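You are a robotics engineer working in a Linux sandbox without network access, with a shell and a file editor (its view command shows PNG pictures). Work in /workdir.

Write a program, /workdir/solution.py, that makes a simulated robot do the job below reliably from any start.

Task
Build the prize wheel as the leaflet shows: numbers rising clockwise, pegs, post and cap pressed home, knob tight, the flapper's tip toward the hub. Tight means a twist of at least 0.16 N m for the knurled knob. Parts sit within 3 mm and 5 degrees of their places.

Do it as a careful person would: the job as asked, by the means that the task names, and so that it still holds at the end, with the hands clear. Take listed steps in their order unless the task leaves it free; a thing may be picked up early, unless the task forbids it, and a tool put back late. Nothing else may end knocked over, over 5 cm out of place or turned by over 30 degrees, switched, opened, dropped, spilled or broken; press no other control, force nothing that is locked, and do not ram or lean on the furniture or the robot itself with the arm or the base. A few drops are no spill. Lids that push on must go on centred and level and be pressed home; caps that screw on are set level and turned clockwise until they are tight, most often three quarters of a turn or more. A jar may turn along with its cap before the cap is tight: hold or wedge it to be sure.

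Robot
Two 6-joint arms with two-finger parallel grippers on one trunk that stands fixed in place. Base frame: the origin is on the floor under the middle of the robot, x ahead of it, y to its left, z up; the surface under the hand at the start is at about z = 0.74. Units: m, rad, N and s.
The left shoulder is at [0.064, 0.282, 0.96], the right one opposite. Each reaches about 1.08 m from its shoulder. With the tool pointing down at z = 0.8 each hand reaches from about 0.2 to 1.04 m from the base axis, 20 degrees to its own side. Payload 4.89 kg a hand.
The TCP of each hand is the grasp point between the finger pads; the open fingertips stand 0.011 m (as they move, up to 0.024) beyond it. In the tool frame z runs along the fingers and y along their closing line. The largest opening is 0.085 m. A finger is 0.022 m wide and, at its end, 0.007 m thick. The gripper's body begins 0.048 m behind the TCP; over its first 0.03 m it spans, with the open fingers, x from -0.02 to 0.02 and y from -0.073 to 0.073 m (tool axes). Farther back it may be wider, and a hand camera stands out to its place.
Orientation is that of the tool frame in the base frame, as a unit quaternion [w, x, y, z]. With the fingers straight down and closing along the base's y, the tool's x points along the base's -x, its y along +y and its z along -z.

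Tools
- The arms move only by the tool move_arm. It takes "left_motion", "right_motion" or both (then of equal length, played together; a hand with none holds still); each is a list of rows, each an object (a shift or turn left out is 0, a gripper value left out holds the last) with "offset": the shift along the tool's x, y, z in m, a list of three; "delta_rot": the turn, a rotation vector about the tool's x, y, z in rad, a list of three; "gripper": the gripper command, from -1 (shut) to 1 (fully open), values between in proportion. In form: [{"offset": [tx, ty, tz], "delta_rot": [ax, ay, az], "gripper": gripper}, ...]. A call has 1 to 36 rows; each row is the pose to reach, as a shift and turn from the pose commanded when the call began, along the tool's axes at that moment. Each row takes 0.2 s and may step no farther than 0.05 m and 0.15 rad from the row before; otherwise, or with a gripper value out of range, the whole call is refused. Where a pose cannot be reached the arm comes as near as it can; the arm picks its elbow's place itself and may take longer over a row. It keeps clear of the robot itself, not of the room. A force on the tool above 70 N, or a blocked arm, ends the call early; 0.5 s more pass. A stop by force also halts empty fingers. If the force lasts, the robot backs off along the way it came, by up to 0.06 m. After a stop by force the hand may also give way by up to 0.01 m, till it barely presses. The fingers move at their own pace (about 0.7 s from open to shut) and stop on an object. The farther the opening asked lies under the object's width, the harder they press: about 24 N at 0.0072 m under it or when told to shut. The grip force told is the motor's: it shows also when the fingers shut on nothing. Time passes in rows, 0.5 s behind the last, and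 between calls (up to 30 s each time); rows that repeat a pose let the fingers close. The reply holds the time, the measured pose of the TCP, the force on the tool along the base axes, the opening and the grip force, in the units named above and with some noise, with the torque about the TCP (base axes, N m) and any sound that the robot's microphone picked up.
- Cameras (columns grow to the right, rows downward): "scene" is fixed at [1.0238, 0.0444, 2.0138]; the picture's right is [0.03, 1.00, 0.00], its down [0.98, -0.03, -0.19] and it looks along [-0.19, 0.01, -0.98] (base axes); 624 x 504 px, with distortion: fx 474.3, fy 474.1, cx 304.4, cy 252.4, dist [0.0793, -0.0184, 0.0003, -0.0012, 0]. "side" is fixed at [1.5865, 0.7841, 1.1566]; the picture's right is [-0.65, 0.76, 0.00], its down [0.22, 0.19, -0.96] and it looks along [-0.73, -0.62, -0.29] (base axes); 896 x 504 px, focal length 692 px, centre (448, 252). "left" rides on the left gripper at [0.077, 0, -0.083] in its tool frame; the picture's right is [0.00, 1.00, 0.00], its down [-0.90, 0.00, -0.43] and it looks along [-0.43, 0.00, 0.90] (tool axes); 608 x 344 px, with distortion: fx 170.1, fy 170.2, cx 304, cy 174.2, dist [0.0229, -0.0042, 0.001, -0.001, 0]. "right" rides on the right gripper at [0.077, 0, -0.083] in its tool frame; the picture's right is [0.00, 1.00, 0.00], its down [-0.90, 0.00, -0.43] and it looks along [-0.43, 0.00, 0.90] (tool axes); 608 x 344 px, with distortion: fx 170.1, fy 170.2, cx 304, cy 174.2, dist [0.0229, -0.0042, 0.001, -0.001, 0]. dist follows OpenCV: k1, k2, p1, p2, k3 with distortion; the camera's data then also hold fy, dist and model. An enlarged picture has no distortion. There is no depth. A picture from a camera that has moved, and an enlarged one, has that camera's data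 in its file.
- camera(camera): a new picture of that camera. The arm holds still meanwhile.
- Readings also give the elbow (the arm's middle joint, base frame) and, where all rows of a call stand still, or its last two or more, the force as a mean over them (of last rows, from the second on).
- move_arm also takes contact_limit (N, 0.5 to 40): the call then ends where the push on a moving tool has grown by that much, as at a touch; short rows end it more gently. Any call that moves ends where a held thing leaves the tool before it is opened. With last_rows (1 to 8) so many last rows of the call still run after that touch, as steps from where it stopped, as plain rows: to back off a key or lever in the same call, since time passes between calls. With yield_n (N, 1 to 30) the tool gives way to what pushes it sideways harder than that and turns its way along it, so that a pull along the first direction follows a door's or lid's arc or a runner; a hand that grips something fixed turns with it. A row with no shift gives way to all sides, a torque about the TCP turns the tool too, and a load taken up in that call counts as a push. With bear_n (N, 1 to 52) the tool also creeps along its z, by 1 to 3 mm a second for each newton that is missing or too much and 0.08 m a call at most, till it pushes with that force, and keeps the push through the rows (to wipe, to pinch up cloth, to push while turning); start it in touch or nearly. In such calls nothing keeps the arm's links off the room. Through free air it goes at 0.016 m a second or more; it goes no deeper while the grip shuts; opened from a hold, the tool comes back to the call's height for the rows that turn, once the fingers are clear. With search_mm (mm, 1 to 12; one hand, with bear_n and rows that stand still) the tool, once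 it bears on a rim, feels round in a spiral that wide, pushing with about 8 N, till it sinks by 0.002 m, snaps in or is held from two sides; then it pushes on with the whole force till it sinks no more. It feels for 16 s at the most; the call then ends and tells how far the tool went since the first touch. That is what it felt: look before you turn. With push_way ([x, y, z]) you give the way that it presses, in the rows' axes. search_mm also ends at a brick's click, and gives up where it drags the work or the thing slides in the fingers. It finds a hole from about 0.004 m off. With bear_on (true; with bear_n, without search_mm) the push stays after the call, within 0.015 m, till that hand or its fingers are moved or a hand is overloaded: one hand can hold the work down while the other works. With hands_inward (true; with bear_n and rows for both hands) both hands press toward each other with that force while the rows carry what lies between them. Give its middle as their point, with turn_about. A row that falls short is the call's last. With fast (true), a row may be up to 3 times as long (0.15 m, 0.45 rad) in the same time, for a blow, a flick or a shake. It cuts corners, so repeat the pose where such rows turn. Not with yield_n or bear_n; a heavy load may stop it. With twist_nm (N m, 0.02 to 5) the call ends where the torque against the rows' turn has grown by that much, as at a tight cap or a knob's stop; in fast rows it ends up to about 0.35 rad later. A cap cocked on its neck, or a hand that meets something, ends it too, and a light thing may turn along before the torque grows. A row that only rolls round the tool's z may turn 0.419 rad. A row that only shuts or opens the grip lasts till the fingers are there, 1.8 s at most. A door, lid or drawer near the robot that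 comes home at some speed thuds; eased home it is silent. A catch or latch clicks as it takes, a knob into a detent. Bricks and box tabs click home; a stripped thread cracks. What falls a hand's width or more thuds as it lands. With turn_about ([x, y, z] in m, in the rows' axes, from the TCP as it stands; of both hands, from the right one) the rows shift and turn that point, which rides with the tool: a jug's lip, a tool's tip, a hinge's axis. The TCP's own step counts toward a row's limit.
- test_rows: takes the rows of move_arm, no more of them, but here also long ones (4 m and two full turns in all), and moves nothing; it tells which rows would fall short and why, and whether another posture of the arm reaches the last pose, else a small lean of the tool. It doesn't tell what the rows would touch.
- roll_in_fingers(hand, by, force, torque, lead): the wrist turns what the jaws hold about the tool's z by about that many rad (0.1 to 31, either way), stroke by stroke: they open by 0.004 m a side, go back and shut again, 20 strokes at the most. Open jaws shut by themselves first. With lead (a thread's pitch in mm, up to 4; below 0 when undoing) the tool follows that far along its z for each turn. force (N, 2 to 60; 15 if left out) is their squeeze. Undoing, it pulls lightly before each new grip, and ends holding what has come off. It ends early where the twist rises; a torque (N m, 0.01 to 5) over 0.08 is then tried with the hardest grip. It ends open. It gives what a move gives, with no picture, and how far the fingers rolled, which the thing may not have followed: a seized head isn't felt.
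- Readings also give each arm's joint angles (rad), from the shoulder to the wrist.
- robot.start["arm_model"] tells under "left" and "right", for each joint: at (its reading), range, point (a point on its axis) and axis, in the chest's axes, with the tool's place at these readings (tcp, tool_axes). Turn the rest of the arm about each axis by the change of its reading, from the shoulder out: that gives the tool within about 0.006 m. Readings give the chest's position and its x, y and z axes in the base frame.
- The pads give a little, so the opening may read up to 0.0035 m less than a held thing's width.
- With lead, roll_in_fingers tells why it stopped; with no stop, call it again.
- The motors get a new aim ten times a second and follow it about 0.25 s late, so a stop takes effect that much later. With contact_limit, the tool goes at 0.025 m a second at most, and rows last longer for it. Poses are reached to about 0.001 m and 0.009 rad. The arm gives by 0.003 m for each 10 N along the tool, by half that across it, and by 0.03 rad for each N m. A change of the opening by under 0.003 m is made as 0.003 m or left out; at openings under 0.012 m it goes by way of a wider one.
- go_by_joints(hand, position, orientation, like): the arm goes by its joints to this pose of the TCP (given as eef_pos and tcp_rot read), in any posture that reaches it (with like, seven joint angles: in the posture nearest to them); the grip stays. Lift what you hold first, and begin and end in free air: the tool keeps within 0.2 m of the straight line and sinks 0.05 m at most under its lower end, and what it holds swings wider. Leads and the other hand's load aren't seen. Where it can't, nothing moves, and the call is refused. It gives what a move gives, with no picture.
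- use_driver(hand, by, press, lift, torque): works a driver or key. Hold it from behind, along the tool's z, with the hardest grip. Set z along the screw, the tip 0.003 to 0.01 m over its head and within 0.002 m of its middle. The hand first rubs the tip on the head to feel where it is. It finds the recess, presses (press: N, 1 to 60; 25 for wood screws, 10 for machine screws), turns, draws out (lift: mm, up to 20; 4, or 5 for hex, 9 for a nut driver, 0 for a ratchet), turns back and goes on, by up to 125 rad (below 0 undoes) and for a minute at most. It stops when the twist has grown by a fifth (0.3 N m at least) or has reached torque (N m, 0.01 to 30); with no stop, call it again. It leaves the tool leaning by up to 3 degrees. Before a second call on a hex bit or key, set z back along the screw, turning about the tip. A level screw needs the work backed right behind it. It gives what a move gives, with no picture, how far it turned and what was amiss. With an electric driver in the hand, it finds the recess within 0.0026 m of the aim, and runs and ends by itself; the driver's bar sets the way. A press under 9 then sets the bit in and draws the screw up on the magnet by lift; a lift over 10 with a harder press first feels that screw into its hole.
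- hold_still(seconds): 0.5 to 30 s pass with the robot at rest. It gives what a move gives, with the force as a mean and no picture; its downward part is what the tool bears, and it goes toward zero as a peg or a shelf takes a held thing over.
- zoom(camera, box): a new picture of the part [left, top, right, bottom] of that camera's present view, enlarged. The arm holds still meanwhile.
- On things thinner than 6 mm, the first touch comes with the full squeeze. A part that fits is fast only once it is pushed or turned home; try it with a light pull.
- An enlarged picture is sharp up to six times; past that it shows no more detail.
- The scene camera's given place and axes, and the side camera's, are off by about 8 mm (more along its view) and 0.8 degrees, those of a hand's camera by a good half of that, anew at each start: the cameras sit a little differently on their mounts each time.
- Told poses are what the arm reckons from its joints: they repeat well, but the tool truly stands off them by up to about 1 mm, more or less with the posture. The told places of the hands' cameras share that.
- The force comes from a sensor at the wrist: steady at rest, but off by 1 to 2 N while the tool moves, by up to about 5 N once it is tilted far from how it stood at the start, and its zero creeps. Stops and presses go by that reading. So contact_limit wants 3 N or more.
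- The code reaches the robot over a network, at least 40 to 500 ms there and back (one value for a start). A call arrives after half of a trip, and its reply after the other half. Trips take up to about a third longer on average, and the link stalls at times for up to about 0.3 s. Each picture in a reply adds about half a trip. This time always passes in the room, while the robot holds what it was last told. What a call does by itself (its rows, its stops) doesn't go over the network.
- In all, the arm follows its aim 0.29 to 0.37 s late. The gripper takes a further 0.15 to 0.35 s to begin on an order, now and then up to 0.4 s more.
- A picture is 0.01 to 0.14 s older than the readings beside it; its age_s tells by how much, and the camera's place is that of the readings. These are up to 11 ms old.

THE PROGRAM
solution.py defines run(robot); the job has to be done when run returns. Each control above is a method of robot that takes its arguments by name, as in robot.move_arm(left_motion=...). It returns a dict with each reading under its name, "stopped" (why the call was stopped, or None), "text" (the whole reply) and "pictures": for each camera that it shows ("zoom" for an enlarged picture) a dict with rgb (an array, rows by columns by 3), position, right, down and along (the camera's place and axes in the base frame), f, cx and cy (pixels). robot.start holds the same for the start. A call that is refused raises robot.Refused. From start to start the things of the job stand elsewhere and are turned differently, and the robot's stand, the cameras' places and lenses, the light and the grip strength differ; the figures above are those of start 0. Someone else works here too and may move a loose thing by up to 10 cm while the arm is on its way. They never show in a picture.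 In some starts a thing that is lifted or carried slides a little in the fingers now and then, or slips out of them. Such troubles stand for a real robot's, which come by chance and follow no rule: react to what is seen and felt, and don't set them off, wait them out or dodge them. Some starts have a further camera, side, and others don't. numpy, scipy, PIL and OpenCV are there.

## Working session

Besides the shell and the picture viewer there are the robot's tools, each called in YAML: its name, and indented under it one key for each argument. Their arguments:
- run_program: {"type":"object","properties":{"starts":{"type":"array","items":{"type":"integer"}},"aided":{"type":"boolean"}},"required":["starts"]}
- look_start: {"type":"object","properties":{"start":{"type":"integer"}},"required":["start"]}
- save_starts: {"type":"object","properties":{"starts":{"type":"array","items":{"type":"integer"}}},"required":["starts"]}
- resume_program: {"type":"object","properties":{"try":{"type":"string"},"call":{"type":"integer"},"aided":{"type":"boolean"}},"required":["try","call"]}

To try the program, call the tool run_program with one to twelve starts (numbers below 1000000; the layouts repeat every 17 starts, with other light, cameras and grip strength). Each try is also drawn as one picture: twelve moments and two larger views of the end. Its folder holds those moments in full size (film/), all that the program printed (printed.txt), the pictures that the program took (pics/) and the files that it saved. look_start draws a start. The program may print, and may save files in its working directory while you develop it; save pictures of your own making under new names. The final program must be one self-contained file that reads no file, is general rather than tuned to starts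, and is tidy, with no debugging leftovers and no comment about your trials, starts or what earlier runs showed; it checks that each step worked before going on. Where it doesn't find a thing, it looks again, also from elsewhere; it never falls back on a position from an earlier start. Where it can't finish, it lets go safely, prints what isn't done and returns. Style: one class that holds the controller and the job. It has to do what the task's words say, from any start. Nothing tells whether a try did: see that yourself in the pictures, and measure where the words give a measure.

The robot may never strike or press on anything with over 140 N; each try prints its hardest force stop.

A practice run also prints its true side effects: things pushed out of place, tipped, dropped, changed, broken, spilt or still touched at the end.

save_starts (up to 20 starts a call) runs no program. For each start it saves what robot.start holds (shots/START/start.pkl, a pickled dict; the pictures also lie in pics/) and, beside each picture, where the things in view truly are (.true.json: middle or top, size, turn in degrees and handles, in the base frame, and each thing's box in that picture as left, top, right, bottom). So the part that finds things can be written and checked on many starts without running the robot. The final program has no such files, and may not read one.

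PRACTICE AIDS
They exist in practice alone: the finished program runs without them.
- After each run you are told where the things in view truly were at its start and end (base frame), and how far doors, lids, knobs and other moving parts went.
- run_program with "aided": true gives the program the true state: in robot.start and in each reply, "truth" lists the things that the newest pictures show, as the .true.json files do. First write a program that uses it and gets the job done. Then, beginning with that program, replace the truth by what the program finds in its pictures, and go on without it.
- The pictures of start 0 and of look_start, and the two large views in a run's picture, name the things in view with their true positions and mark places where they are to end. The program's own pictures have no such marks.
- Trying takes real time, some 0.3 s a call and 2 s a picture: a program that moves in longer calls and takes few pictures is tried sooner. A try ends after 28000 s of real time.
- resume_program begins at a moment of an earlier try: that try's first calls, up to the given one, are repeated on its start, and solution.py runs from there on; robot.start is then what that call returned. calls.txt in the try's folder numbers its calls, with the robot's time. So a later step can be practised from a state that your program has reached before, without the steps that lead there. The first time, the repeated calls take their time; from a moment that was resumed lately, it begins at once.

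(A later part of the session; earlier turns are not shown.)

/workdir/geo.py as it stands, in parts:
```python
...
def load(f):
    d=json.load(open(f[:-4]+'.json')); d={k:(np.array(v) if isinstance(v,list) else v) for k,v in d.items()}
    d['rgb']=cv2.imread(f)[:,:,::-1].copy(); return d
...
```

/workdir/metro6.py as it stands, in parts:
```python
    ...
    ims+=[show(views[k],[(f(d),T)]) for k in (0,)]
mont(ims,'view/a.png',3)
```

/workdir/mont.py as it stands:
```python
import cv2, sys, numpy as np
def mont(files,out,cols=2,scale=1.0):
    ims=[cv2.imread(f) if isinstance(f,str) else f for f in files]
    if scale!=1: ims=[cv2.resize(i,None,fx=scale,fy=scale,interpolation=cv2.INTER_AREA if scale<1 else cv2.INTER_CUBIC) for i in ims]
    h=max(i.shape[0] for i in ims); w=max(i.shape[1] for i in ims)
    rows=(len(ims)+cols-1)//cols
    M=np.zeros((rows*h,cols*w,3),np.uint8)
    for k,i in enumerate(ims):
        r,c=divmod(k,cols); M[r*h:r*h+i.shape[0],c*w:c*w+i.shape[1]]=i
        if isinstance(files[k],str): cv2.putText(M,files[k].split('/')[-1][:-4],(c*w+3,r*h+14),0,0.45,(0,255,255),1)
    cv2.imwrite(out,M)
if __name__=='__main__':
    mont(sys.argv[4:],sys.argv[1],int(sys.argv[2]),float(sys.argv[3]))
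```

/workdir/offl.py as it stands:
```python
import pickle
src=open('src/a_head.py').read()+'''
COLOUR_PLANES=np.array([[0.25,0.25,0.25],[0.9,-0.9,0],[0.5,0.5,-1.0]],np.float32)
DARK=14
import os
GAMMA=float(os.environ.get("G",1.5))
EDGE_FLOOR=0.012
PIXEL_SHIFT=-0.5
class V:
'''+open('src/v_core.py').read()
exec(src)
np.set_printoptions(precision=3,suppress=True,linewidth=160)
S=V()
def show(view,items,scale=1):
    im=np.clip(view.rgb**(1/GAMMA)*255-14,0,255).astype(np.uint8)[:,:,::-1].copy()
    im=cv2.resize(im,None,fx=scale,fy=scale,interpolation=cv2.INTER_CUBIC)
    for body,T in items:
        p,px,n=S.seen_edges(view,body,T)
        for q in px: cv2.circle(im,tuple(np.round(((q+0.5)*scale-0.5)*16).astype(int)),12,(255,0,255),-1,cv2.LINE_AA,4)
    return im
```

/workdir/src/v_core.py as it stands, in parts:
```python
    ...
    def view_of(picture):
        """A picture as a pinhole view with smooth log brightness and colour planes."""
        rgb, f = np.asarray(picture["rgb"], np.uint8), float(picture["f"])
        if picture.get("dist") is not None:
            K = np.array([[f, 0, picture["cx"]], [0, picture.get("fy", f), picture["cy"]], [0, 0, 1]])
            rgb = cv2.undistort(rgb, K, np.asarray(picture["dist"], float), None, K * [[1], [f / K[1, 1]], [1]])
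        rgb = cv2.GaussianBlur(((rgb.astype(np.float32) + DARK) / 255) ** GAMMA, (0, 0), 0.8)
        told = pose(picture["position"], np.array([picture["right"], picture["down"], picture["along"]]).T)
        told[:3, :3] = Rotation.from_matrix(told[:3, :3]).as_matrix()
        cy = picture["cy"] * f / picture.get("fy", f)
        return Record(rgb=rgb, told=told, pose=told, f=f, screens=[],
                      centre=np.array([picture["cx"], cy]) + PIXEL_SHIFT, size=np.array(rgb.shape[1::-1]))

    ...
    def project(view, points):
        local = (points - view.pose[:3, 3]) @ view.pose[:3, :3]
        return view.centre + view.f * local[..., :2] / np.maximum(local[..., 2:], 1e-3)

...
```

run_program:
  starts: [12,13,14,15,16]

```text
start 12: the program ran to its end; ended at 12 s after 14 calls; force stops 0; side effects: none; picture: runs/007_start12/film.png
truly, at the start (base frame, m): thrust bearing middle [1.028, 0.039, 0.745], turned 48.0 degrees; wooden wheel middle [0.753, -0.474, 0.752], turned 41.0 degrees; red segment middle [0.578, 0.413, 0.746], turned 43.0 degrees; yellow segment middle [0.703, 0.361, 0.746], turned -80.0 degrees; green segment middle [0.867, 0.447, 0.746], turned -52.0 degrees; white segment middle [0.473, 0.272, 0.746], turned 81.0 degrees; blue segment middle [0.777, 0.215, 0.746], turned -124.0 degrees; orange segment middle [0.659, 0.149, 0.746], turned -135.0 degrees; hub cover middle [0.484, -0.449, 0.748], turned 142.0 degrees; red flapper middle [0.593, 0.253, 0.745], turned 40.0 degrees; brass peg middle [0.632, -0.215, 0.745], turned -26.0 degrees; brass peg middle [0.895, -0.109, 0.745], turned 162.0 degrees; brass peg middle [0.615, -0.09, 0.745], turned -75.0 degrees; brass peg middle [0.579, 0.018,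 0.745], turned -170.0 degrees; brass peg middle [0.723, -0.27, 0.745], turned 125.0 degrees; brass peg middle [0.522, -0.336, 0.745], turned 18.0 degrees
truly, at the end (base frame, m): thrust bearing middle [1.028, 0.039, 0.745], turned 48.0 degrees; wooden wheel middle [0.753, -0.474, 0.752], turned 41.0 degrees; red segment middle [0.578, 0.413, 0.746], turned 43.0 degrees; yellow segment middle [0.703, 0.361, 0.746], turned -80.0 degrees; green segment middle [0.867, 0.447, 0.746], turned -52.0 degrees; white segment middle [0.473, 0.272, 0.746], turned 81.0 degrees; blue segment middle [0.777, 0.215, 0.746], turned -124.0 degrees; orange segment middle [0.659, 0.149, 0.746], turned -135.0 degrees; hub cover middle [0.484, -0.449, 0.748], turned 142.0 degrees; red flapper middle [0.593, 0.253, 0.745], turned 40.0 degrees; brass peg middle [0.632, -0.215, 0.745], turned -26.0 degrees; brass peg middle [0.895, -0.109, 0.745], turned 162.0 degrees; brass peg middle [0.615, -0.09, 0.745], turned -75.0 degrees; brass peg middle [0.579, 0.018, 0.745], turned -170.0 degrees; brass peg middle [0.723, -0.27, 0.745], turned 125.0 degrees; brass peg middle [0.522, -0.336, 0.745], turned 18.0 degrees
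left go [0.5899 0.2701 1.12  ] err [-0.1  0.1  0.2] [0. 0. 0.] F [0.1, -0.1, -0.2] w 0.0851 0.0 None t 1.8 real 1.5 []
left go [0.42 0.45 1.12] err [-0.4 -0.5 -0.6] [ 0.002 -0.002  0.   ] F [0.2, 0.0, 0.0] w 0.0851 0.0 None t 4.3 real 1.7 []
right go [ 0.6031 -0.1982  1.12  ] err [ 0.4 -0.2  0.4] [0. 0. 0.] F [0.6, 0.1, -0.4] w 0.0851 0.0 None t 6.0 real 1.3 []
right go [ 0.42 -0.45  1.12] err [-0.4  0.2  0. ] [-0.002  0.     0.   ] F [0.5, 0.3, -0.2] w 0.0851 0.1 None t 8.6 real 2.7 []

start 13: the program ran to its end; ended at 16 s after 14 calls; force stops 0; side effects: none; picture: runs/007_start13/film.png
truly, at the start (base frame, m): thrust bearing middle [0.9, 0.071, 0.745], turned -17.0 degrees; wooden wheel middle [0.785, -0.291, 0.752], turned 98.0 degrees; red segment middle [0.841, 0.361, 0.746], turned -5.0 degrees; yellow segment middle [0.55, 0.299, 0.746], turned 141.0 degrees; green segment middle [0.912, 0.488, 0.746], turned 42.0 degrees; white segment middle [0.678, 0.255, 0.746], turned 106.0 degrees; blue segment middle [0.726, 0.453, 0.746], turned 75.0 degrees; orange segment middle [0.916, 0.237, 0.746], turned -61.0 degrees; hub cover middle [0.425, -0.326, 0.748], turned -97.0 degrees; red flapper middle [0.756, 0.178, 0.745], turned 107.0 degrees; brass peg middle [0.606, -0.286, 0.745], turned -72.0 degrees; brass peg middle [0.541, -0.369, 0.745], turned -96.0 degrees; brass peg middle [0.617, 0.012, 0.745], turned 85.0 degrees; brass peg middle [0.609, -0.096, 0.745], turned 33.0 degrees; brass peg middle [0.85, 0.154, 0.745], turned 163.0 degrees; brass peg middle [0.609, 0.192, 0.745], turned 58.0 degrees
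truly, at the end (base frame, m): thrust bearing middle [0.9, 0.071, 0.745], turned -17.0 degrees; wooden wheel middle [0.785, -0.291, 0.752], turned 98.0 degrees; red segment middle [0.841, 0.361, 0.746], turned -5.0 degrees; yellow segment middle [0.55, 0.299, 0.746], turned 141.0 degrees; green segment middle [0.912, 0.488, 0.746], turned 42.0 degrees; white segment middle [0.678, 0.255, 0.746], turned 106.0 degrees; blue segment middle [0.726, 0.453, 0.746], turned 75.0 degrees; orange segment middle [0.916, 0.237, 0.746], turned -61.0 degrees; hub cover middle [0.425, -0.326, 0.748], turned -97.0 degrees; red flapper middle [0.756, 0.178, 0.745], turned 107.0 degrees; brass peg middle [0.606, -0.286, 0.745], turned -72.0 degrees; brass peg middle [0.541, -0.369, 0.745], turned -96.0 degrees; brass peg middle [0.617, 0.012, 0.745], turned 85.0 degrees; brass peg middle [0.609, -0.096, 0.745], turned 33.0 degrees; brass peg middle [0.85, 0.154, 0.745], turned 163.0 degrees; brass peg middle [0.609, 0.192, 0.745], turned 58.0 degrees
left go [0.6174 0.4606 1.12  ] err [-0.3 -0.1 -0.1] [0. 0. 0.] F [0.0, -0.1, 0.3] w 0.0853 0.1 None t 1.9 real 1.3 []
left go [0.42 0.45 1.12] err [-0.1 -0.4  0. ] [ 0.    -0.002  0.   ] F [0.9, -0.3, 0.5] w 0.0853 0.1 None t 4.2 real 1.2 []
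right go [ 0.5469 -0.1216  1.12  ] err [0.3 0.1 0.2] [0. 0. 0.] F [0.3, -0.1, 0.3] w 0.0853 0.0 None t 6.1 real 1.1 []
right go [ 0.42 -0.45  1.12] err [-0.2 -0.1 -0.2] [-0.002  0.     0.   ] F [-0.2, 0.7, 0.1] w 0.0853 0.0 None t 9.1 real 3.0 []

start 14: the program ran to its end; ended at 9 s after 14 calls; force stops 0; side effects: none; picture: runs/007_start14/film.png
truly, at the start (base frame, m): thrust bearing middle [0.873, 0.122, 0.745], turned 90.0 degrees; wooden wheel middle [0.88, -0.363, 0.752], turned 91.0 degrees; red segment middle [0.969, 0.235, 0.746], turned 164.0 degrees; yellow segment middle [0.617, 0.41, 0.746], turned 174.0 degrees; green segment middle [0.775, 0.397, 0.746], turned 117.0 degrees; white segment middle [0.538, 0.251, 0.746], turned -13.0 degrees; blue segment middle [0.766, 0.191, 0.746], turned -174.0 degrees; orange segment middle [1.021, 0.363, 0.746], turned 152.0 degrees; hub cover middle [0.641, -0.492, 0.748], turned 32.0 degrees; red flapper middle [0.631, 0.014, 0.745], turned -95.0 degrees; brass peg middle [0.659, -0.376, 0.745], turned 107.0 degrees; brass peg middle [0.59, -0.191, 0.745], turned 26.0 degrees; brass peg middle [0.626, 0.105, 0.745], turned -3.0 degrees; brass peg middle [0.68, -0.227, 0.745], turned -133.0 degrees; brass peg middle [0.776, 0.129, 0.745], turned 142.0 degrees; brass peg middle [0.964, -0.11, 0.745], turned 33.0 degrees
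truly, at the end (base frame, m): thrust bearing middle [0.873, 0.122, 0.745], turned 90.0 degrees; wooden wheel middle [0.88, -0.363, 0.752], turned 91.0 degrees; red segment middle [0.969, 0.235, 0.746], turned 164.0 degrees; yellow segment middle [0.617, 0.41, 0.746], turned 174.0 degrees; green segment middle [0.775, 0.397, 0.746], turned 117.0 degrees; white segment middle [0.538, 0.251, 0.746], turned -13.0 degrees; blue segment middle [0.766, 0.191, 0.746], turned -174.0 degrees; orange segment middle [1.021, 0.363, 0.746], turned 152.0 degrees; hub cover middle [0.641, -0.492, 0.748], turned 32.0 degrees; red flapper middle [0.631, 0.014, 0.745], turned -95.0 degrees; brass peg middle [0.659, -0.376, 0.745], turned 107.0 degrees; brass peg middle [0.59, -0.191, 0.745], turned 26.0 degrees; brass peg middle [0.626, 0.105, 0.745], turned -3.0 degrees; brass peg middle [0.68, -0.227, 0.745], turned -133.0 degrees; brass peg middle [0.776, 0.129, 0.745], turned 142.0 degrees; brass peg middle [0.964, -0.11, 0.745], turned 33.0 degrees
left go [0.5696 0.2107 1.12  ] err [ 0.5 -0.1  0. ] [ 0.002  0.    -0.004] F [0.2, 0.2, -0.2] w 0.0852 0.2 None t 1.7 real 1.6 []
left go [0.42 0.45 1.12] err [0.9 0.9 0.2] [0.002 0.002 0.008] F [0.4, 0.6, 0.6] w 0.0852 0.0 None t 4.3 real 2.0 []
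right go [ 0.5815 -0.1856  1.12  ] err [-0.1  0.   0.1] [0. 0. 0.] F [-0.4, -0.5, -0.6] w 0.0852 0.2 None t 5.8 real 1.1 []
right go [ 0.42 -0.45  1.12] err [-0.3  0.3 -0.6] [-0.002  0.     0.   ] F [-0.5, -0.1, -0.4] w 0.0852 0.0 None t 8.3 real 2.6 []

start 15: the program ran to its end; ended at 9 s after 14 calls; force stops 0; side effects: none; picture: runs/007_start15/film.png
truly, at the start (base frame, m): thrust bearing middle [0.594, 0.078, 0.745], turned -174.0 degrees; wooden wheel middle [0.882, -0.487, 0.752], turned -138.0 degrees; red segment middle [0.779, 0.098, 0.746], turned 97.0 degrees; yellow segment middle [0.576, 0.307, 0.746], turned -112.0 degrees; green segment middle [0.759, 0.294, 0.746], turned -59.0 degrees; white segment middle [0.503, 0.18, 0.746], turned 32.0 degrees; blue segment middle [1.044, 0.1, 0.746], turned -92.0 degrees; orange segment middle [1.021, -0.038, 0.746], turned -110.0 degrees; hub cover middle [0.577, -0.566, 0.748], turned 36.0 degrees; red flapper middle [0.844, 0.04, 0.745], turned 89.0 degrees; brass peg middle [0.551, -0.453, 0.745], turned -124.0 degrees; brass peg middle [0.69, 0.007, 0.745], turned 71.0 degrees; brass peg middle [0.541, -0.301, 0.745], turned -146.0 degrees; brass peg middle [0.62, -0.464, 0.745], turned 1.0 degrees; brass peg middle [0.702, 0.07, 0.745], turned 47.0 degrees; brass peg middle [0.661, -0.413, 0.745], turned -9.0 degrees
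truly, at the end (base frame, m): thrust bearing middle [0.594, 0.078, 0.745], turned -174.0 degrees; wooden wheel middle [0.882, -0.487, 0.752], turned -138.0 degrees; red segment middle [0.779, 0.098, 0.746], turned 97.0 degrees; yellow segment middle [0.576, 0.307, 0.746], turned -112.0 degrees; green segment middle [0.759, 0.294, 0.746], turned -59.0 degrees; white segment middle [0.503, 0.18, 0.746], turned 32.0 degrees; blue segment middle [1.044, 0.1, 0.746], turned -92.0 degrees; orange segment middle [1.021, -0.038, 0.746], turned -110.0 degrees; hub cover middle [0.577, -0.566, 0.748], turned 36.0 degrees; red flapper middle [0.844, 0.04, 0.745], turned 89.0 degrees; brass peg middle [0.551, -0.453, 0.745], turned -124.0 degrees; brass peg middle [0.69, 0.007, 0.745], turned 71.0 degrees; brass peg middle [0.541, -0.301, 0.745], turned -146.0 degrees; brass peg middle [0.62, -0.464, 0.745], turned 1.0 degrees; brass peg middle [0.702, 0.07, 0.745], turned 47.0 degrees; brass peg middle [0.661, -0.413, 0.745], turned -9.0 degrees
left go [0.5848 0.1006 1.12  ] err [ 0.  -0.2 -0.1] [0.    0.    0.002] F [-0.6, 0.1, -0.2] w 0.0853 0.0 None t 1.3 real 0.9 []
left go [0.42 0.45 1.12] err [-0.9 -0.6  0.3] [0.002 0.    0.002] F [0.0, -0.5, 0.0] w 0.0853 0.0 None t 4.2 real 2.9 []
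right go [ 0.6214 -0.4708  1.12  ] err [-0.3  0.2  0.4] [ 0.    -0.002  0.   ] F [-0.7, -0.1, -1.2] w 0.0853 0.0 None t 5.4 real 1.3 []
right go [ 0.42 -0.45  1.12] err [ 0.1 -0.1  0.3] [-0.002  0.002  0.   ] F [-0.2, 0.4, -0.6] w 0.0853 0.1 None t 7.5 real 2.6 []

start 16: the program ran to its end; ended at 9 s after 14 calls; force stops 0; side effects: none; picture: runs/007_start16/film.png
truly, at the start (base frame, m): thrust bearing middle [0.571, 0.083, 0.745], turned 156.0 degrees; wooden wheel middle [0.835, -0.448, 0.752], turned 117.0 degrees; red segment middle [0.964, 0.054, 0.746], turned -57.0 degrees; yellow segment middle [0.785, 0.266, 0.746], turned -45.0 degrees; green segment middle [0.763, 0.405, 0.746], turned 142.0 degrees; white segment middle [0.636, 0.192, 0.746], turned -74.0 degrees; blue segment middle [0.591, 0.294, 0.746], turned -178.0 degrees; orange segment middle [0.905, -0.201, 0.746], turned -105.0 degrees; hub cover middle [0.559, -0.562, 0.748], turned 16.0 degrees; red flapper middle [0.549, 0.162, 0.745], turned 156.0 degrees; brass peg middle [0.581, -0.017, 0.745], turned 108.0 degrees; brass peg middle [0.611, -0.142, 0.745], turned -32.0 degrees; brass peg middle [0.582, -0.389, 0.745], turned 131.0 degrees; brass peg middle [0.626, -0.276, 0.745], turned 107.0 degrees; brass peg middle [0.755, -0.255, 0.745], turned 50.0 degrees; brass peg middle [0.615, -0.049, 0.745], turned 94.0 degrees
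truly, at the end (base frame, m): thrust bearing middle [0.571, 0.083, 0.745], turned 156.0 degrees; wooden wheel middle [0.835, -0.448, 0.752], turned 117.0 degrees; red segment middle [0.964, 0.054, 0.746], turned -57.0 degrees; yellow segment middle [0.785, 0.266, 0.746], turned -45.0 degrees; green segment middle [0.763, 0.405, 0.746], turned 142.0 degrees; white segment middle [0.636, 0.192, 0.746], turned -74.0 degrees; blue segment middle [0.591, 0.294, 0.746], turned -178.0 degrees; orange segment middle [0.905, -0.201, 0.746], turned -105.0 degrees; hub cover middle [0.559, -0.562, 0.748], turned 16.0 degrees; red flapper middle [0.549, 0.162, 0.745], turned 156.0 degrees; brass peg middle [0.581, -0.017, 0.745], turned 108.0 degrees; brass peg middle [0.611, -0.142, 0.745], turned -32.0 degrees; brass peg middle [0.582, -0.389, 0.745], turned 131.0 degrees; brass peg middle [0.626, -0.276, 0.745], turned 107.0 degrees; brass peg middle [0.755, -0.255, 0.745], turned 50.0 degrees; brass peg middle [0.615, -0.049, 0.745], turned 94.0 degrees
left go [0.5515 0.0996 1.12  ] err [-0.1  0.  -0.2] [0. 0. 0.] F [0.3, 0.0, -0.6] w 0.0852 0.1 None t 1.3 real 1.2 []
left go [0.42 0.45 1.12] err [ 0.  -0.1  0. ] [0.002 0.    0.   ] F [0.5, -0.5, -0.5] w 0.0852 0.0 None t 4.3 real 2.3 []
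right go [ 0.6279 -0.3887  1.12  ] err [-0.1  0.1  0. ] [0.002 0.    0.   ] F [0.0, 0.3, -0.2] w 0.0852 0.1 None t 5.6 real 1.1 []
right go [ 0.42 -0.45  1.12] err [ 0.2  0.2 -0.7] [-0.004 -0.002 -0.002] F [0.2, 0.1, 0.1] w 0.0852 0.1 None t 7.7 real 2.2 []
```

View /workdir/start0/pics/000_side.png

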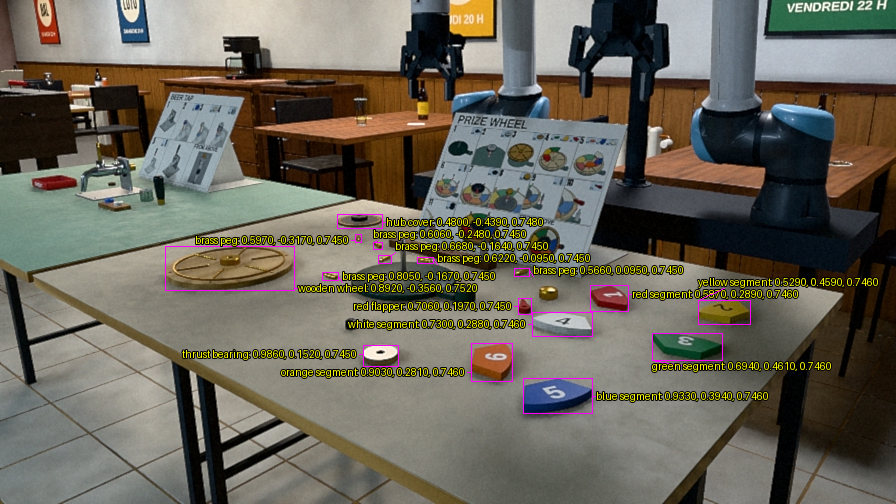

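```bash
cd /workdir; mkdir -p survey; for s in $(seq 0 11); do cp runs/006_start$s/survey.pkl survey/$s.pkl; done; for s in 12 13 14 15 16; do cp runs/007_start$s/survey.pkl survey/$s.pkl; done
cat > ortho.py <<'E'
from offl import *
from mont import mont
def ortho(views,z=0.746,res=0.001,x=(0.2,1.3),y=(-0.8,0.8)):
    X,Y=np.meshgrid(np.arange(*x,res),np.arange(*y,res),indexing='ij')
    P=np.stack([X,Y,np.full_like(X,z)],-1)
    acc=np.zeros(X.shape+(3,),np.float32); W=np.zeros(X.shape,np.float32)
    for v in views:
        px=S.project(v,P).astype(np.float32)
        w=np.clip(np.minimum(px,v.size-1-px).min(-1),0,None).astype(np.float32)
        acc+=cv2.remap(v.rgb,px,None,cv2.INTER_LINEAR)*w[...,None]; W+=w
    return acc/np.maximum(W,1e-6)[...,None]
def to8(im): return np.clip(np.maximum(im,0)**(1/GAMMA)*255-14,0,255).astype(np.uint8)[:,:,::-1].copy()
if __name__=='__main__':
    ims=[]
    for s in range(17):
        L=pickle.load(open(f'survey/{s}.pkl','rb'))
        views=[S.view_of(d['pic']) for d in L[1:]]
        im=to8(ortho(views)); cv2.putText(im,str(s),(10,60),0,2,(0,255,255),3)
        cv2.imwrite(f'view/o{s}.png',im); ims.append(im)
        print(s,L[0]['pic']['position'],L[0]['pic']['f'],L[0]['pic']['rgb'].shape,L[1]['pic']['f'],L[1]['pic']['rgb'].shape)
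    mont(ims[:9],'view/a.png',3,0.42); mont(ims[9:],'view/b.png',3,0.42)
E
python3 ortho.py
```

```text
0 [1.024 0.044 2.014] 474.3 (504, 624, 3) 1205.4 (503, 624, 3)
1 [0.36  0.075 1.943] 505.5 (504, 624, 3) 1282.2 (503, 624, 3)
2 [1.244 0.226 2.253] 569.1 (504, 624, 3) 1438.2 (503, 624, 3)
3 [ 1.162 -0.132  2.261] 672.1 (504, 624, 3) 1692.6 (503, 624, 3)
4 [ 0.917 -0.281  1.964] 446.8 (504, 624, 3) 1138.2 (503, 624, 3)
5 [1.064 0.006 1.969] 499.6 (504, 624, 3) 1267.5 (503, 624, 3)
6 [ 1.098 -0.022  1.903] 614.0 (504, 624, 3) 1549.3 (503, 624, 3)
7 [ 1.13  -0.082  1.904] 486.2 (504, 624, 3) 1234.6 (503, 624, 3)
8 [ 1.248 -0.371  2.218] 613.5 (504, 624, 3) 1548.0 (503, 624, 3)
9 [ 1.099 -0.038  1.956] 519.7 (504, 624, 3) 1317.0 (503, 624, 3)
10 [ 1.06  -0.21   1.922] 503.1 (504, 624, 3) 1275.9 (503, 624, 3)
11 [ 0.839 -0.13   1.971] 439.9 (504, 624, 3) 1121.2 (503, 624, 3)
12 [ 1.063 -0.188  1.986] 443.6 (504, 624, 3) 1130.1 (503, 624, 3)
13 [1.035 0.051 1.948] 485.4 (504, 624, 3) 1232.5 (503, 624, 3)
14 [ 0.87  -0.126  1.946] 474.8 (504, 624, 3) 1206.6 (503, 624, 3)
15 [1.007 0.138 1.878] 443.4 (504, 624, 3) 1129.1 (503, 624, 3)
16 [ 1.144 -0.105  1.914] 458.0 (504, 624, 3) 1164.7 (503, 624, 3)
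```

View /workdir/view/a.png

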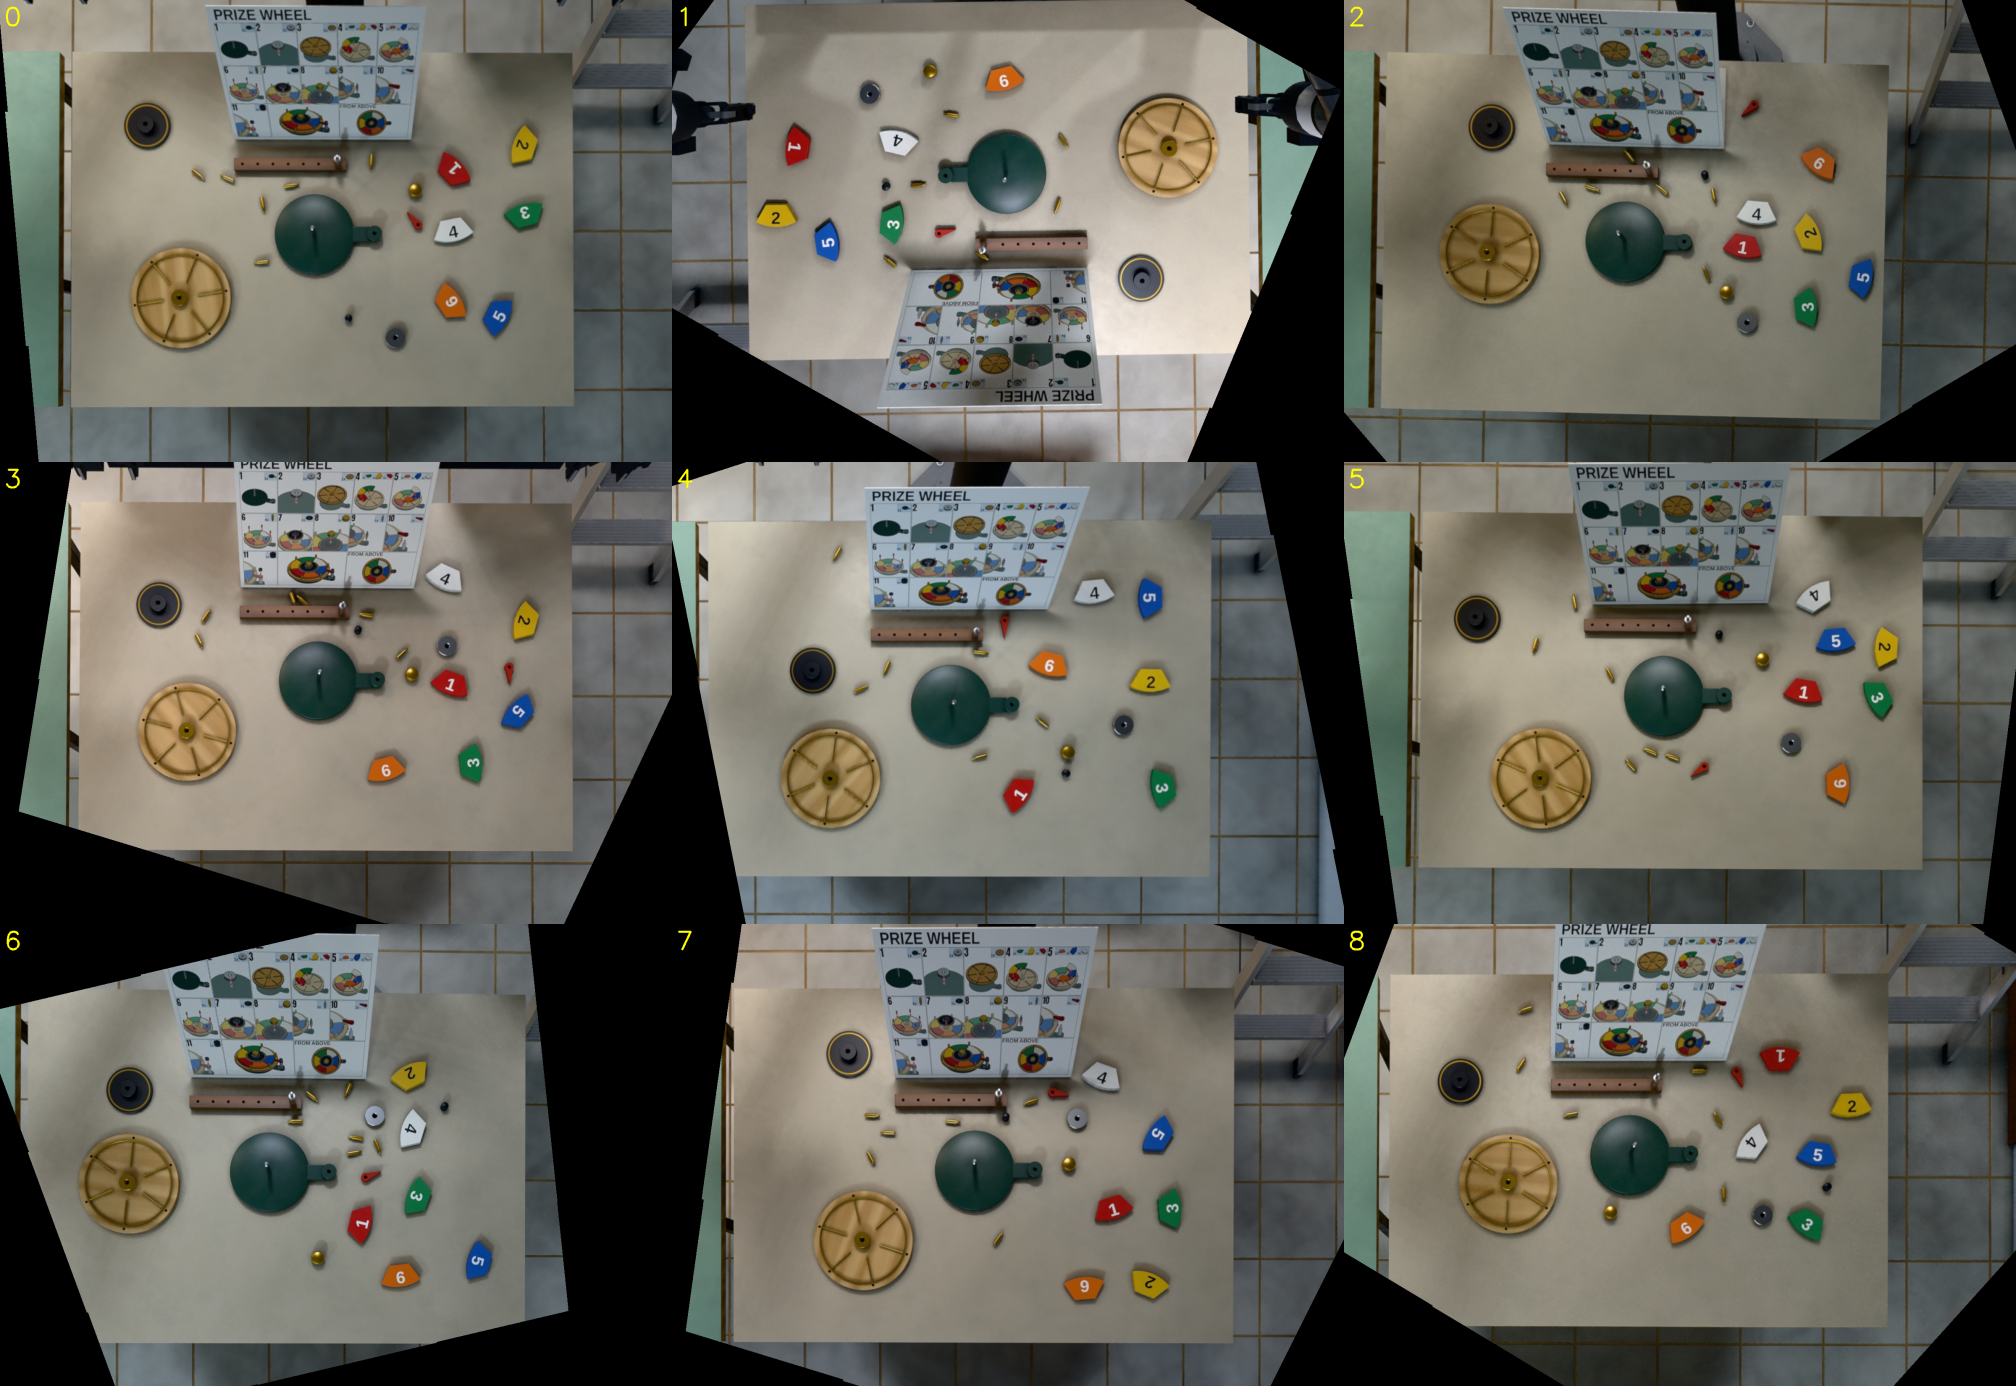

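View /workdir/view/b.png

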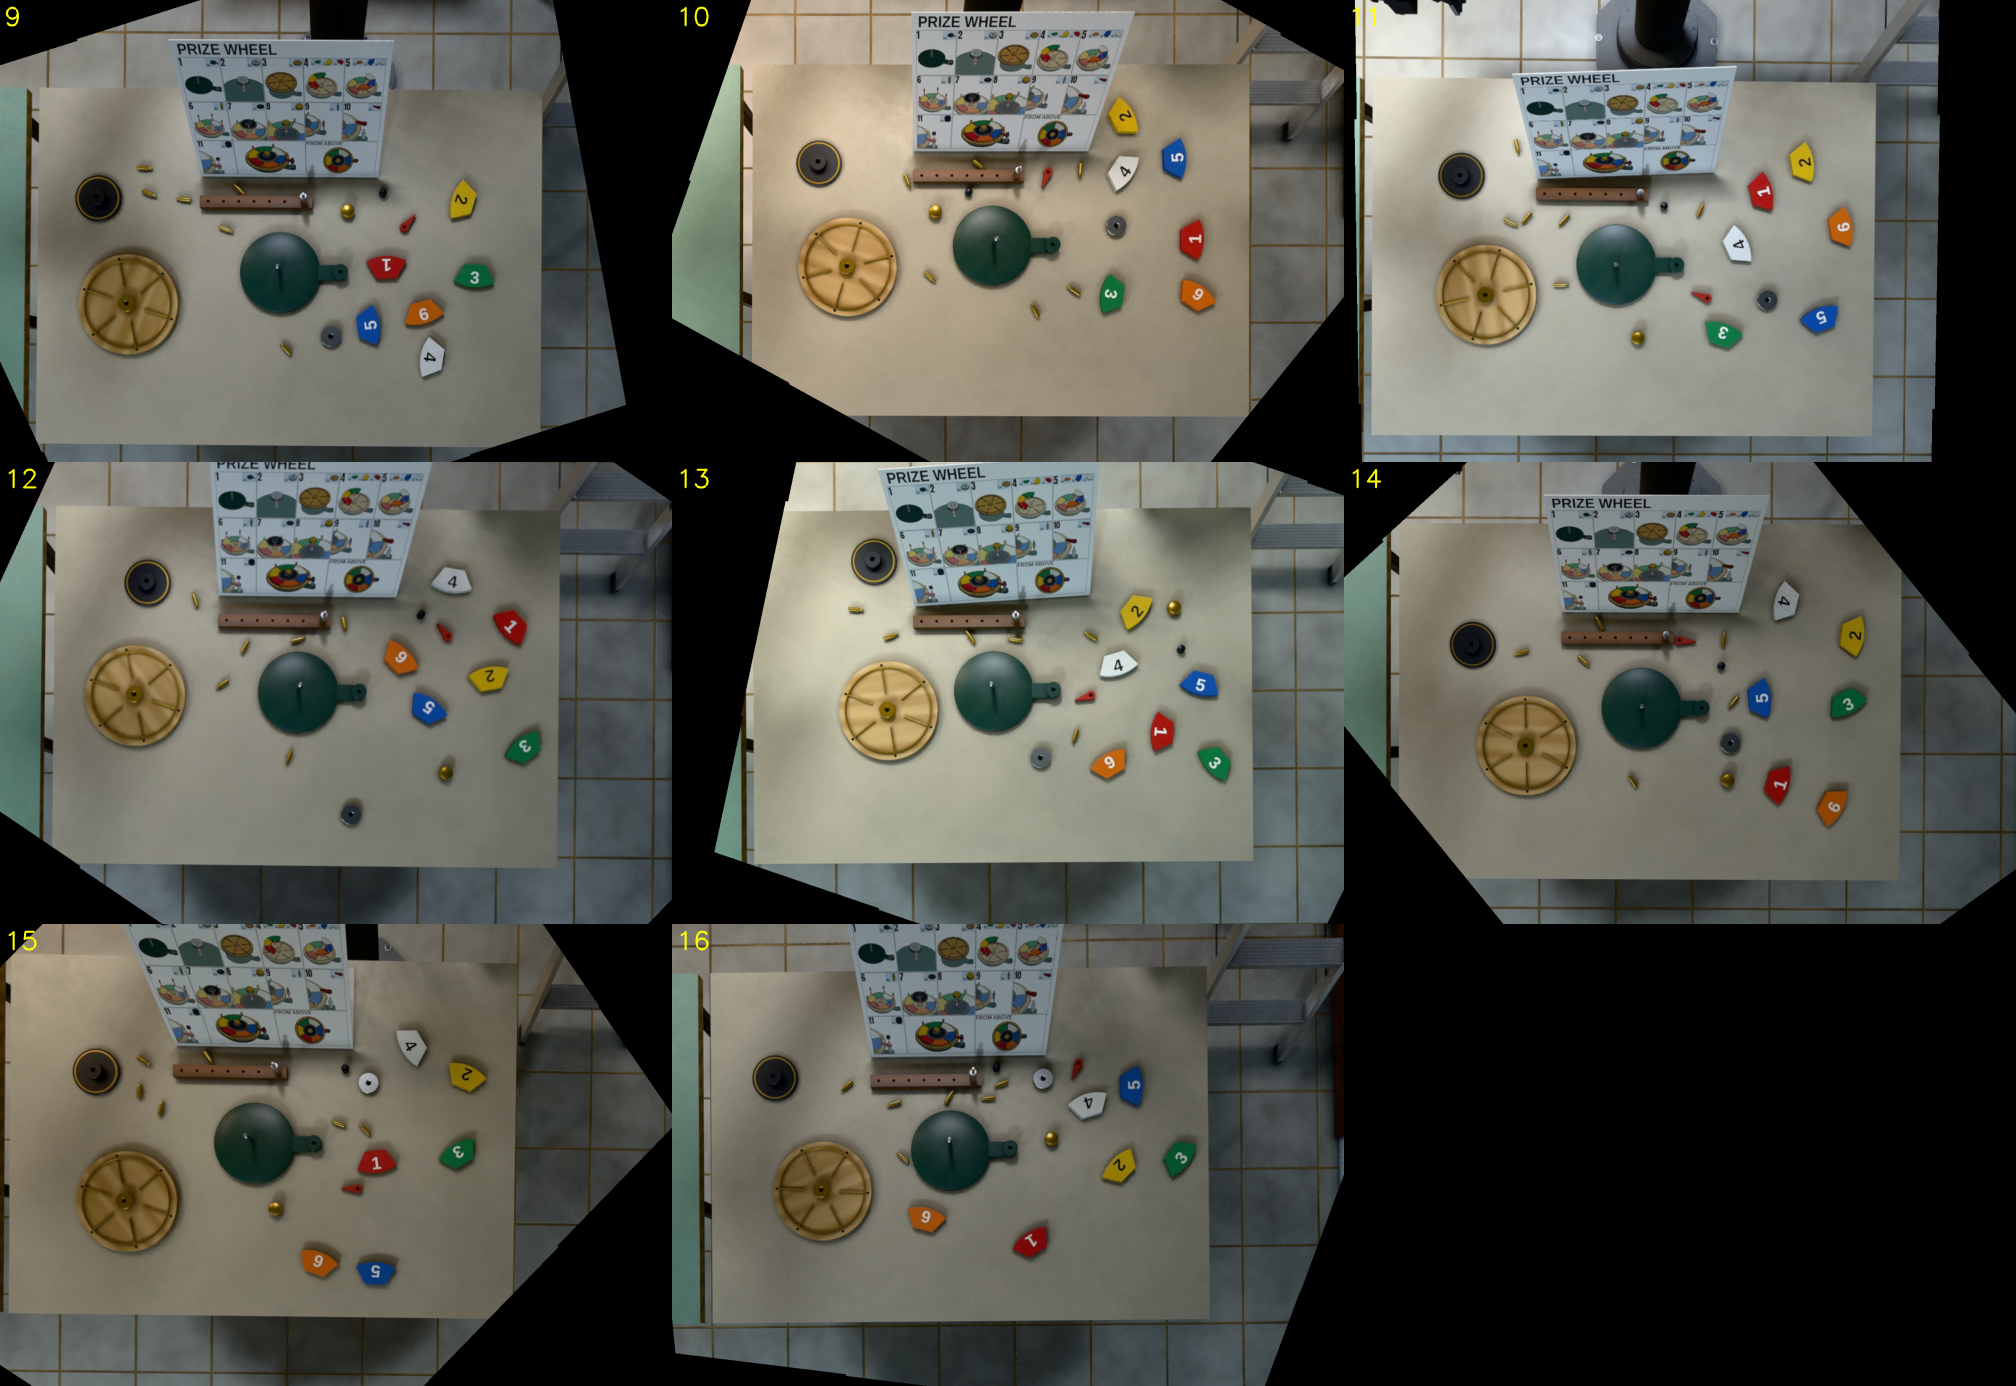

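```bash
cd /workdir; python3 -c "
import pickle,json
s=pickle.load(open('shots/0/start.pkl','rb'))
print([k for k in s])
for h in ('left','right'):
    m=s['arm_model'][h]
    print(h,type(m), m.keys() if isinstance(m,dict) else '')
    for k,v in m.items():
        if isinstance(v,list) and isinstance(v[0],dict):
            for j in v: print('  ',j)
        else: print(k,v)
print({k:v for k,v in s.items() if 'chest' in k})
print([k for k in s['arm_model']])
"; cat runs/006_start0/calls.txt | head -8; ls runs/006_start0
```

```text
['stopped', 'text', 'time', 'left_eef_pos', 'left_tcp_rot', 'left_force', 'left_ft_torque', 'left_width', 'left_finger_force', 'left_joint angles', 'left_elbow', 'right_eef_pos', 'right_tcp_rot', 'right_force', 'right_ft_torque', 'right_width', 'right_finger_force', 'right_joint angles', 'right_elbow', 'chest position', 'chest axes', 'pictures', 'arm_model']
left <class 'dict'> dict_keys(['at', 'range', 'point', 'axis', 'slides', 'tcp', 'tool_axes'])
at [-0.03211, 0.21415, 0.0, 1.47847, 1.69192, 1.57062, -0.03229]
range [[-2.96706, 2.96706], [-1.65806, 1.95477], [0.0, 0.0], [0.03491, 2.86234], [-1.15192, 4.76475], [-2.96706, 2.96706], [-3.05433, 3.05433]]
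point [[0.06, 0.42, 0.0], [0.0644, 0.2821, 0.0], [0.0644, 0.2821, 0.0], [0.1505, 0.4159, 0.4153], [0.5394, 0.4284, 0.3676], [0.5435, 0.3015, 0.3676], [0.6434, 0.3047, 0.2676]]
axis [[0.0, 0.0, -1.0], [-0.0322, 0.9995, 0.0], [0.0, 0.0, 0.0], [-0.0322, 0.9995, 0.0], [0.0322, -0.9995, 0.0], [0.9995, 0.0322, -0.0007], [0.0007, 0.0003, 1.0]]
slides [False, False, False, False, False, False, False]
tcp [0.6433, 0.3046, 0.1255]
tool_axes [[-1.0, 0.0001, 0.0007], [0.0001, 1.0, -0.0003], [-0.0007, -0.0003, -1.0]]
right <class 'dict'> dict_keys(['at', 'range', 'point', 'axis', 'slides', 'tcp', 'tool_axes'])
at [0.27541, 0.12828, 0.0, 1.64969, 1.77814, 1.56992, 0.27559]
range [[-2.96706, 2.96706], [-1.65806, 1.95477], [0.0, 0.0], [0.03491, 2.86234], [-1.15192, 4.76475], [-2.96706, 2.96706], [-3.05433, 3.05433]]
point [[0.06, -0.42, 0.0], [0.0225, -0.2872, 0.0], [0.0225, -0.2872, 0.0], [0.1104, -0.3985, 0.4215], [0.4796, -0.2942, 0.3409], [0.445, -0.1719, 0.3409], [0.5413, -0.1447, 0.2409]]
axis [[0.0, 0.0, 1.0], [-0.2719, 0.9623, 0.0], [0.0, 0.0, 0.0], [-0.2719, 0.9623, 0.0], [0.2719, -0.9623, 0.0], [-0.9623, -0.2719, -0.0003], [0.0, 0.0009, -1.0]]
slides [False, False, False, False, False, False, False]
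tcp [0.5413, -0.1445, 0.0989]
tool_axes [[-1.0, 0.0001, 0.0], [0.0001, 1.0, 0.0009], [0.0, 0.0009, -1.0]]
{'chest position': [-0.0, -0.0002, 0.9599], 'chest axes': [[1.0, 0.0, 0.0], [0.0, 1.0, 0.0], [0.0, 0.0, 1.0]]}
['left', 'right']
1 1.1 s move_arm
2 3.5 s move_arm
3 4.8 s move_arm
4 7.5 s move_arm
5 7.6 s camera
6 7.8 s zoom
7 7.9 s zoom
8 8.0 s zoom
calls.txt
film
film.png
pics
printed.txt
solution.py
survey.pkl
```

```bash
cd /workdir; cat > det1.py <<'E'
from ortho import *
import json,glob
def relative(im):
    L=np.log(np.maximum(im,1e-3))/GAMMA
    sm=cv2.GaussianBlur(L,(0,0),0.8)
    g=np.sqrt((cv2.Sobel(sm,-1,1,0)**2+cv2.Sobel(sm,-1,0,1)**2).max(-1))/8
    flat=((g<0.02)&(im.min(-1)>0.005)).astype(np.uint8)
    flat=cv2.morphologyEx(flat,cv2.MORPH_OPEN,np.ones((5,5),np.uint8))
    n,lab,st,_=cv2.connectedComponentsWithStats(flat,connectivity=4)
    bare=(lab==1+st[1:,4].argmax()).astype(np.float32)
    num=sum(cv2.GaussianBlur(np.dstack([L*bare[...,None],bare]),(0,0),s)*w for s,w in((6,1),(25,0.02)))
    bg=num[...,:3]/np.maximum(num[...,3:],1e-12)
    top=np.zeros(bare.shape,np.uint8); cv2.fillConvexPoly(top,cv2.convexHull(cv2.findNonZero(bare)),1)
    return (L-bg)*top[...,None],bare,top
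if __name__=='__main__':
    ims=[];R={}
    for s in range(17):
        L=pickle.load(open(f'survey/{s}.pkl','rb'))
        views=[S.view_of(d['pic']) for d in L[1:]]
        im=ortho(views,z=0.748,res=0.002,x=(0.1,1.3),y=(-0.85,0.85))
        D,bare,top=relative(im); R[s]=D
        o=np.clip(np.exp(D)*150,0,255).astype(np.uint8)[:,:,::-1].copy(); o[bare>0,0]=200
        ims.append(o)
    pickle.dump(R,open('rel.pkl','wb'))
    mont(ims,'view/a.png',4,0.58)
E
python3 det1.py; python3 -c "
import json;d=json.load(open('/workdir/shots/1/pics/000_scene.true.json'));print(str(d)[:900])"
```

```text
{'time_s': 0.0, 'things': [{'name': 'thrust bearing', 'centre': [0.416, -0.331, 0.745], 'size': [0.048, 0.048, 0.01], 'yaw': -111.0, 'tilt': 0, 'foot_top_z': [0.74, 0.75], 'box': [427, 240, 448, 260]}, {'name': 'wooden wheel', 'centre': [0.553, 0.374, 0.752], 'size': [0.236, 0.235, 0.024], 'yaw': 71.0, 'tilt': 0, 'foot_top_z': [0.74, 0.764], 'box': [94, 299, 201, 406]}, {'name': 'red segment', 'centre': [0.54, -0.505, 0.746], 'size': [0.095, 0.053, 0.012], 'yaw': -9.0, 'tilt': 0, 'foot_top_z': [0.74, 0.752], 'box': [454, 154, 484, 189]}, {'name': 'yellow segment', 'centre': [0.701, -0.556, 0.746], 'size': [0.095, 0.053, 0.012], 'yaw': 90.0, 'tilt': 0, 'foot_top_z': [0.74, 0.752], 'box': [431, 98, 465, 125]}, {'name': 'green segment', 'centre': [0.725, -0.283, 0.746], 'size': [0.095, 0.053, 0.012], 'yaw': 172.0, 'tilt': 0, 'foot_top_z': [0.74, 0.752], 'box': [340, 140, 368, 175]}, {'name'
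```

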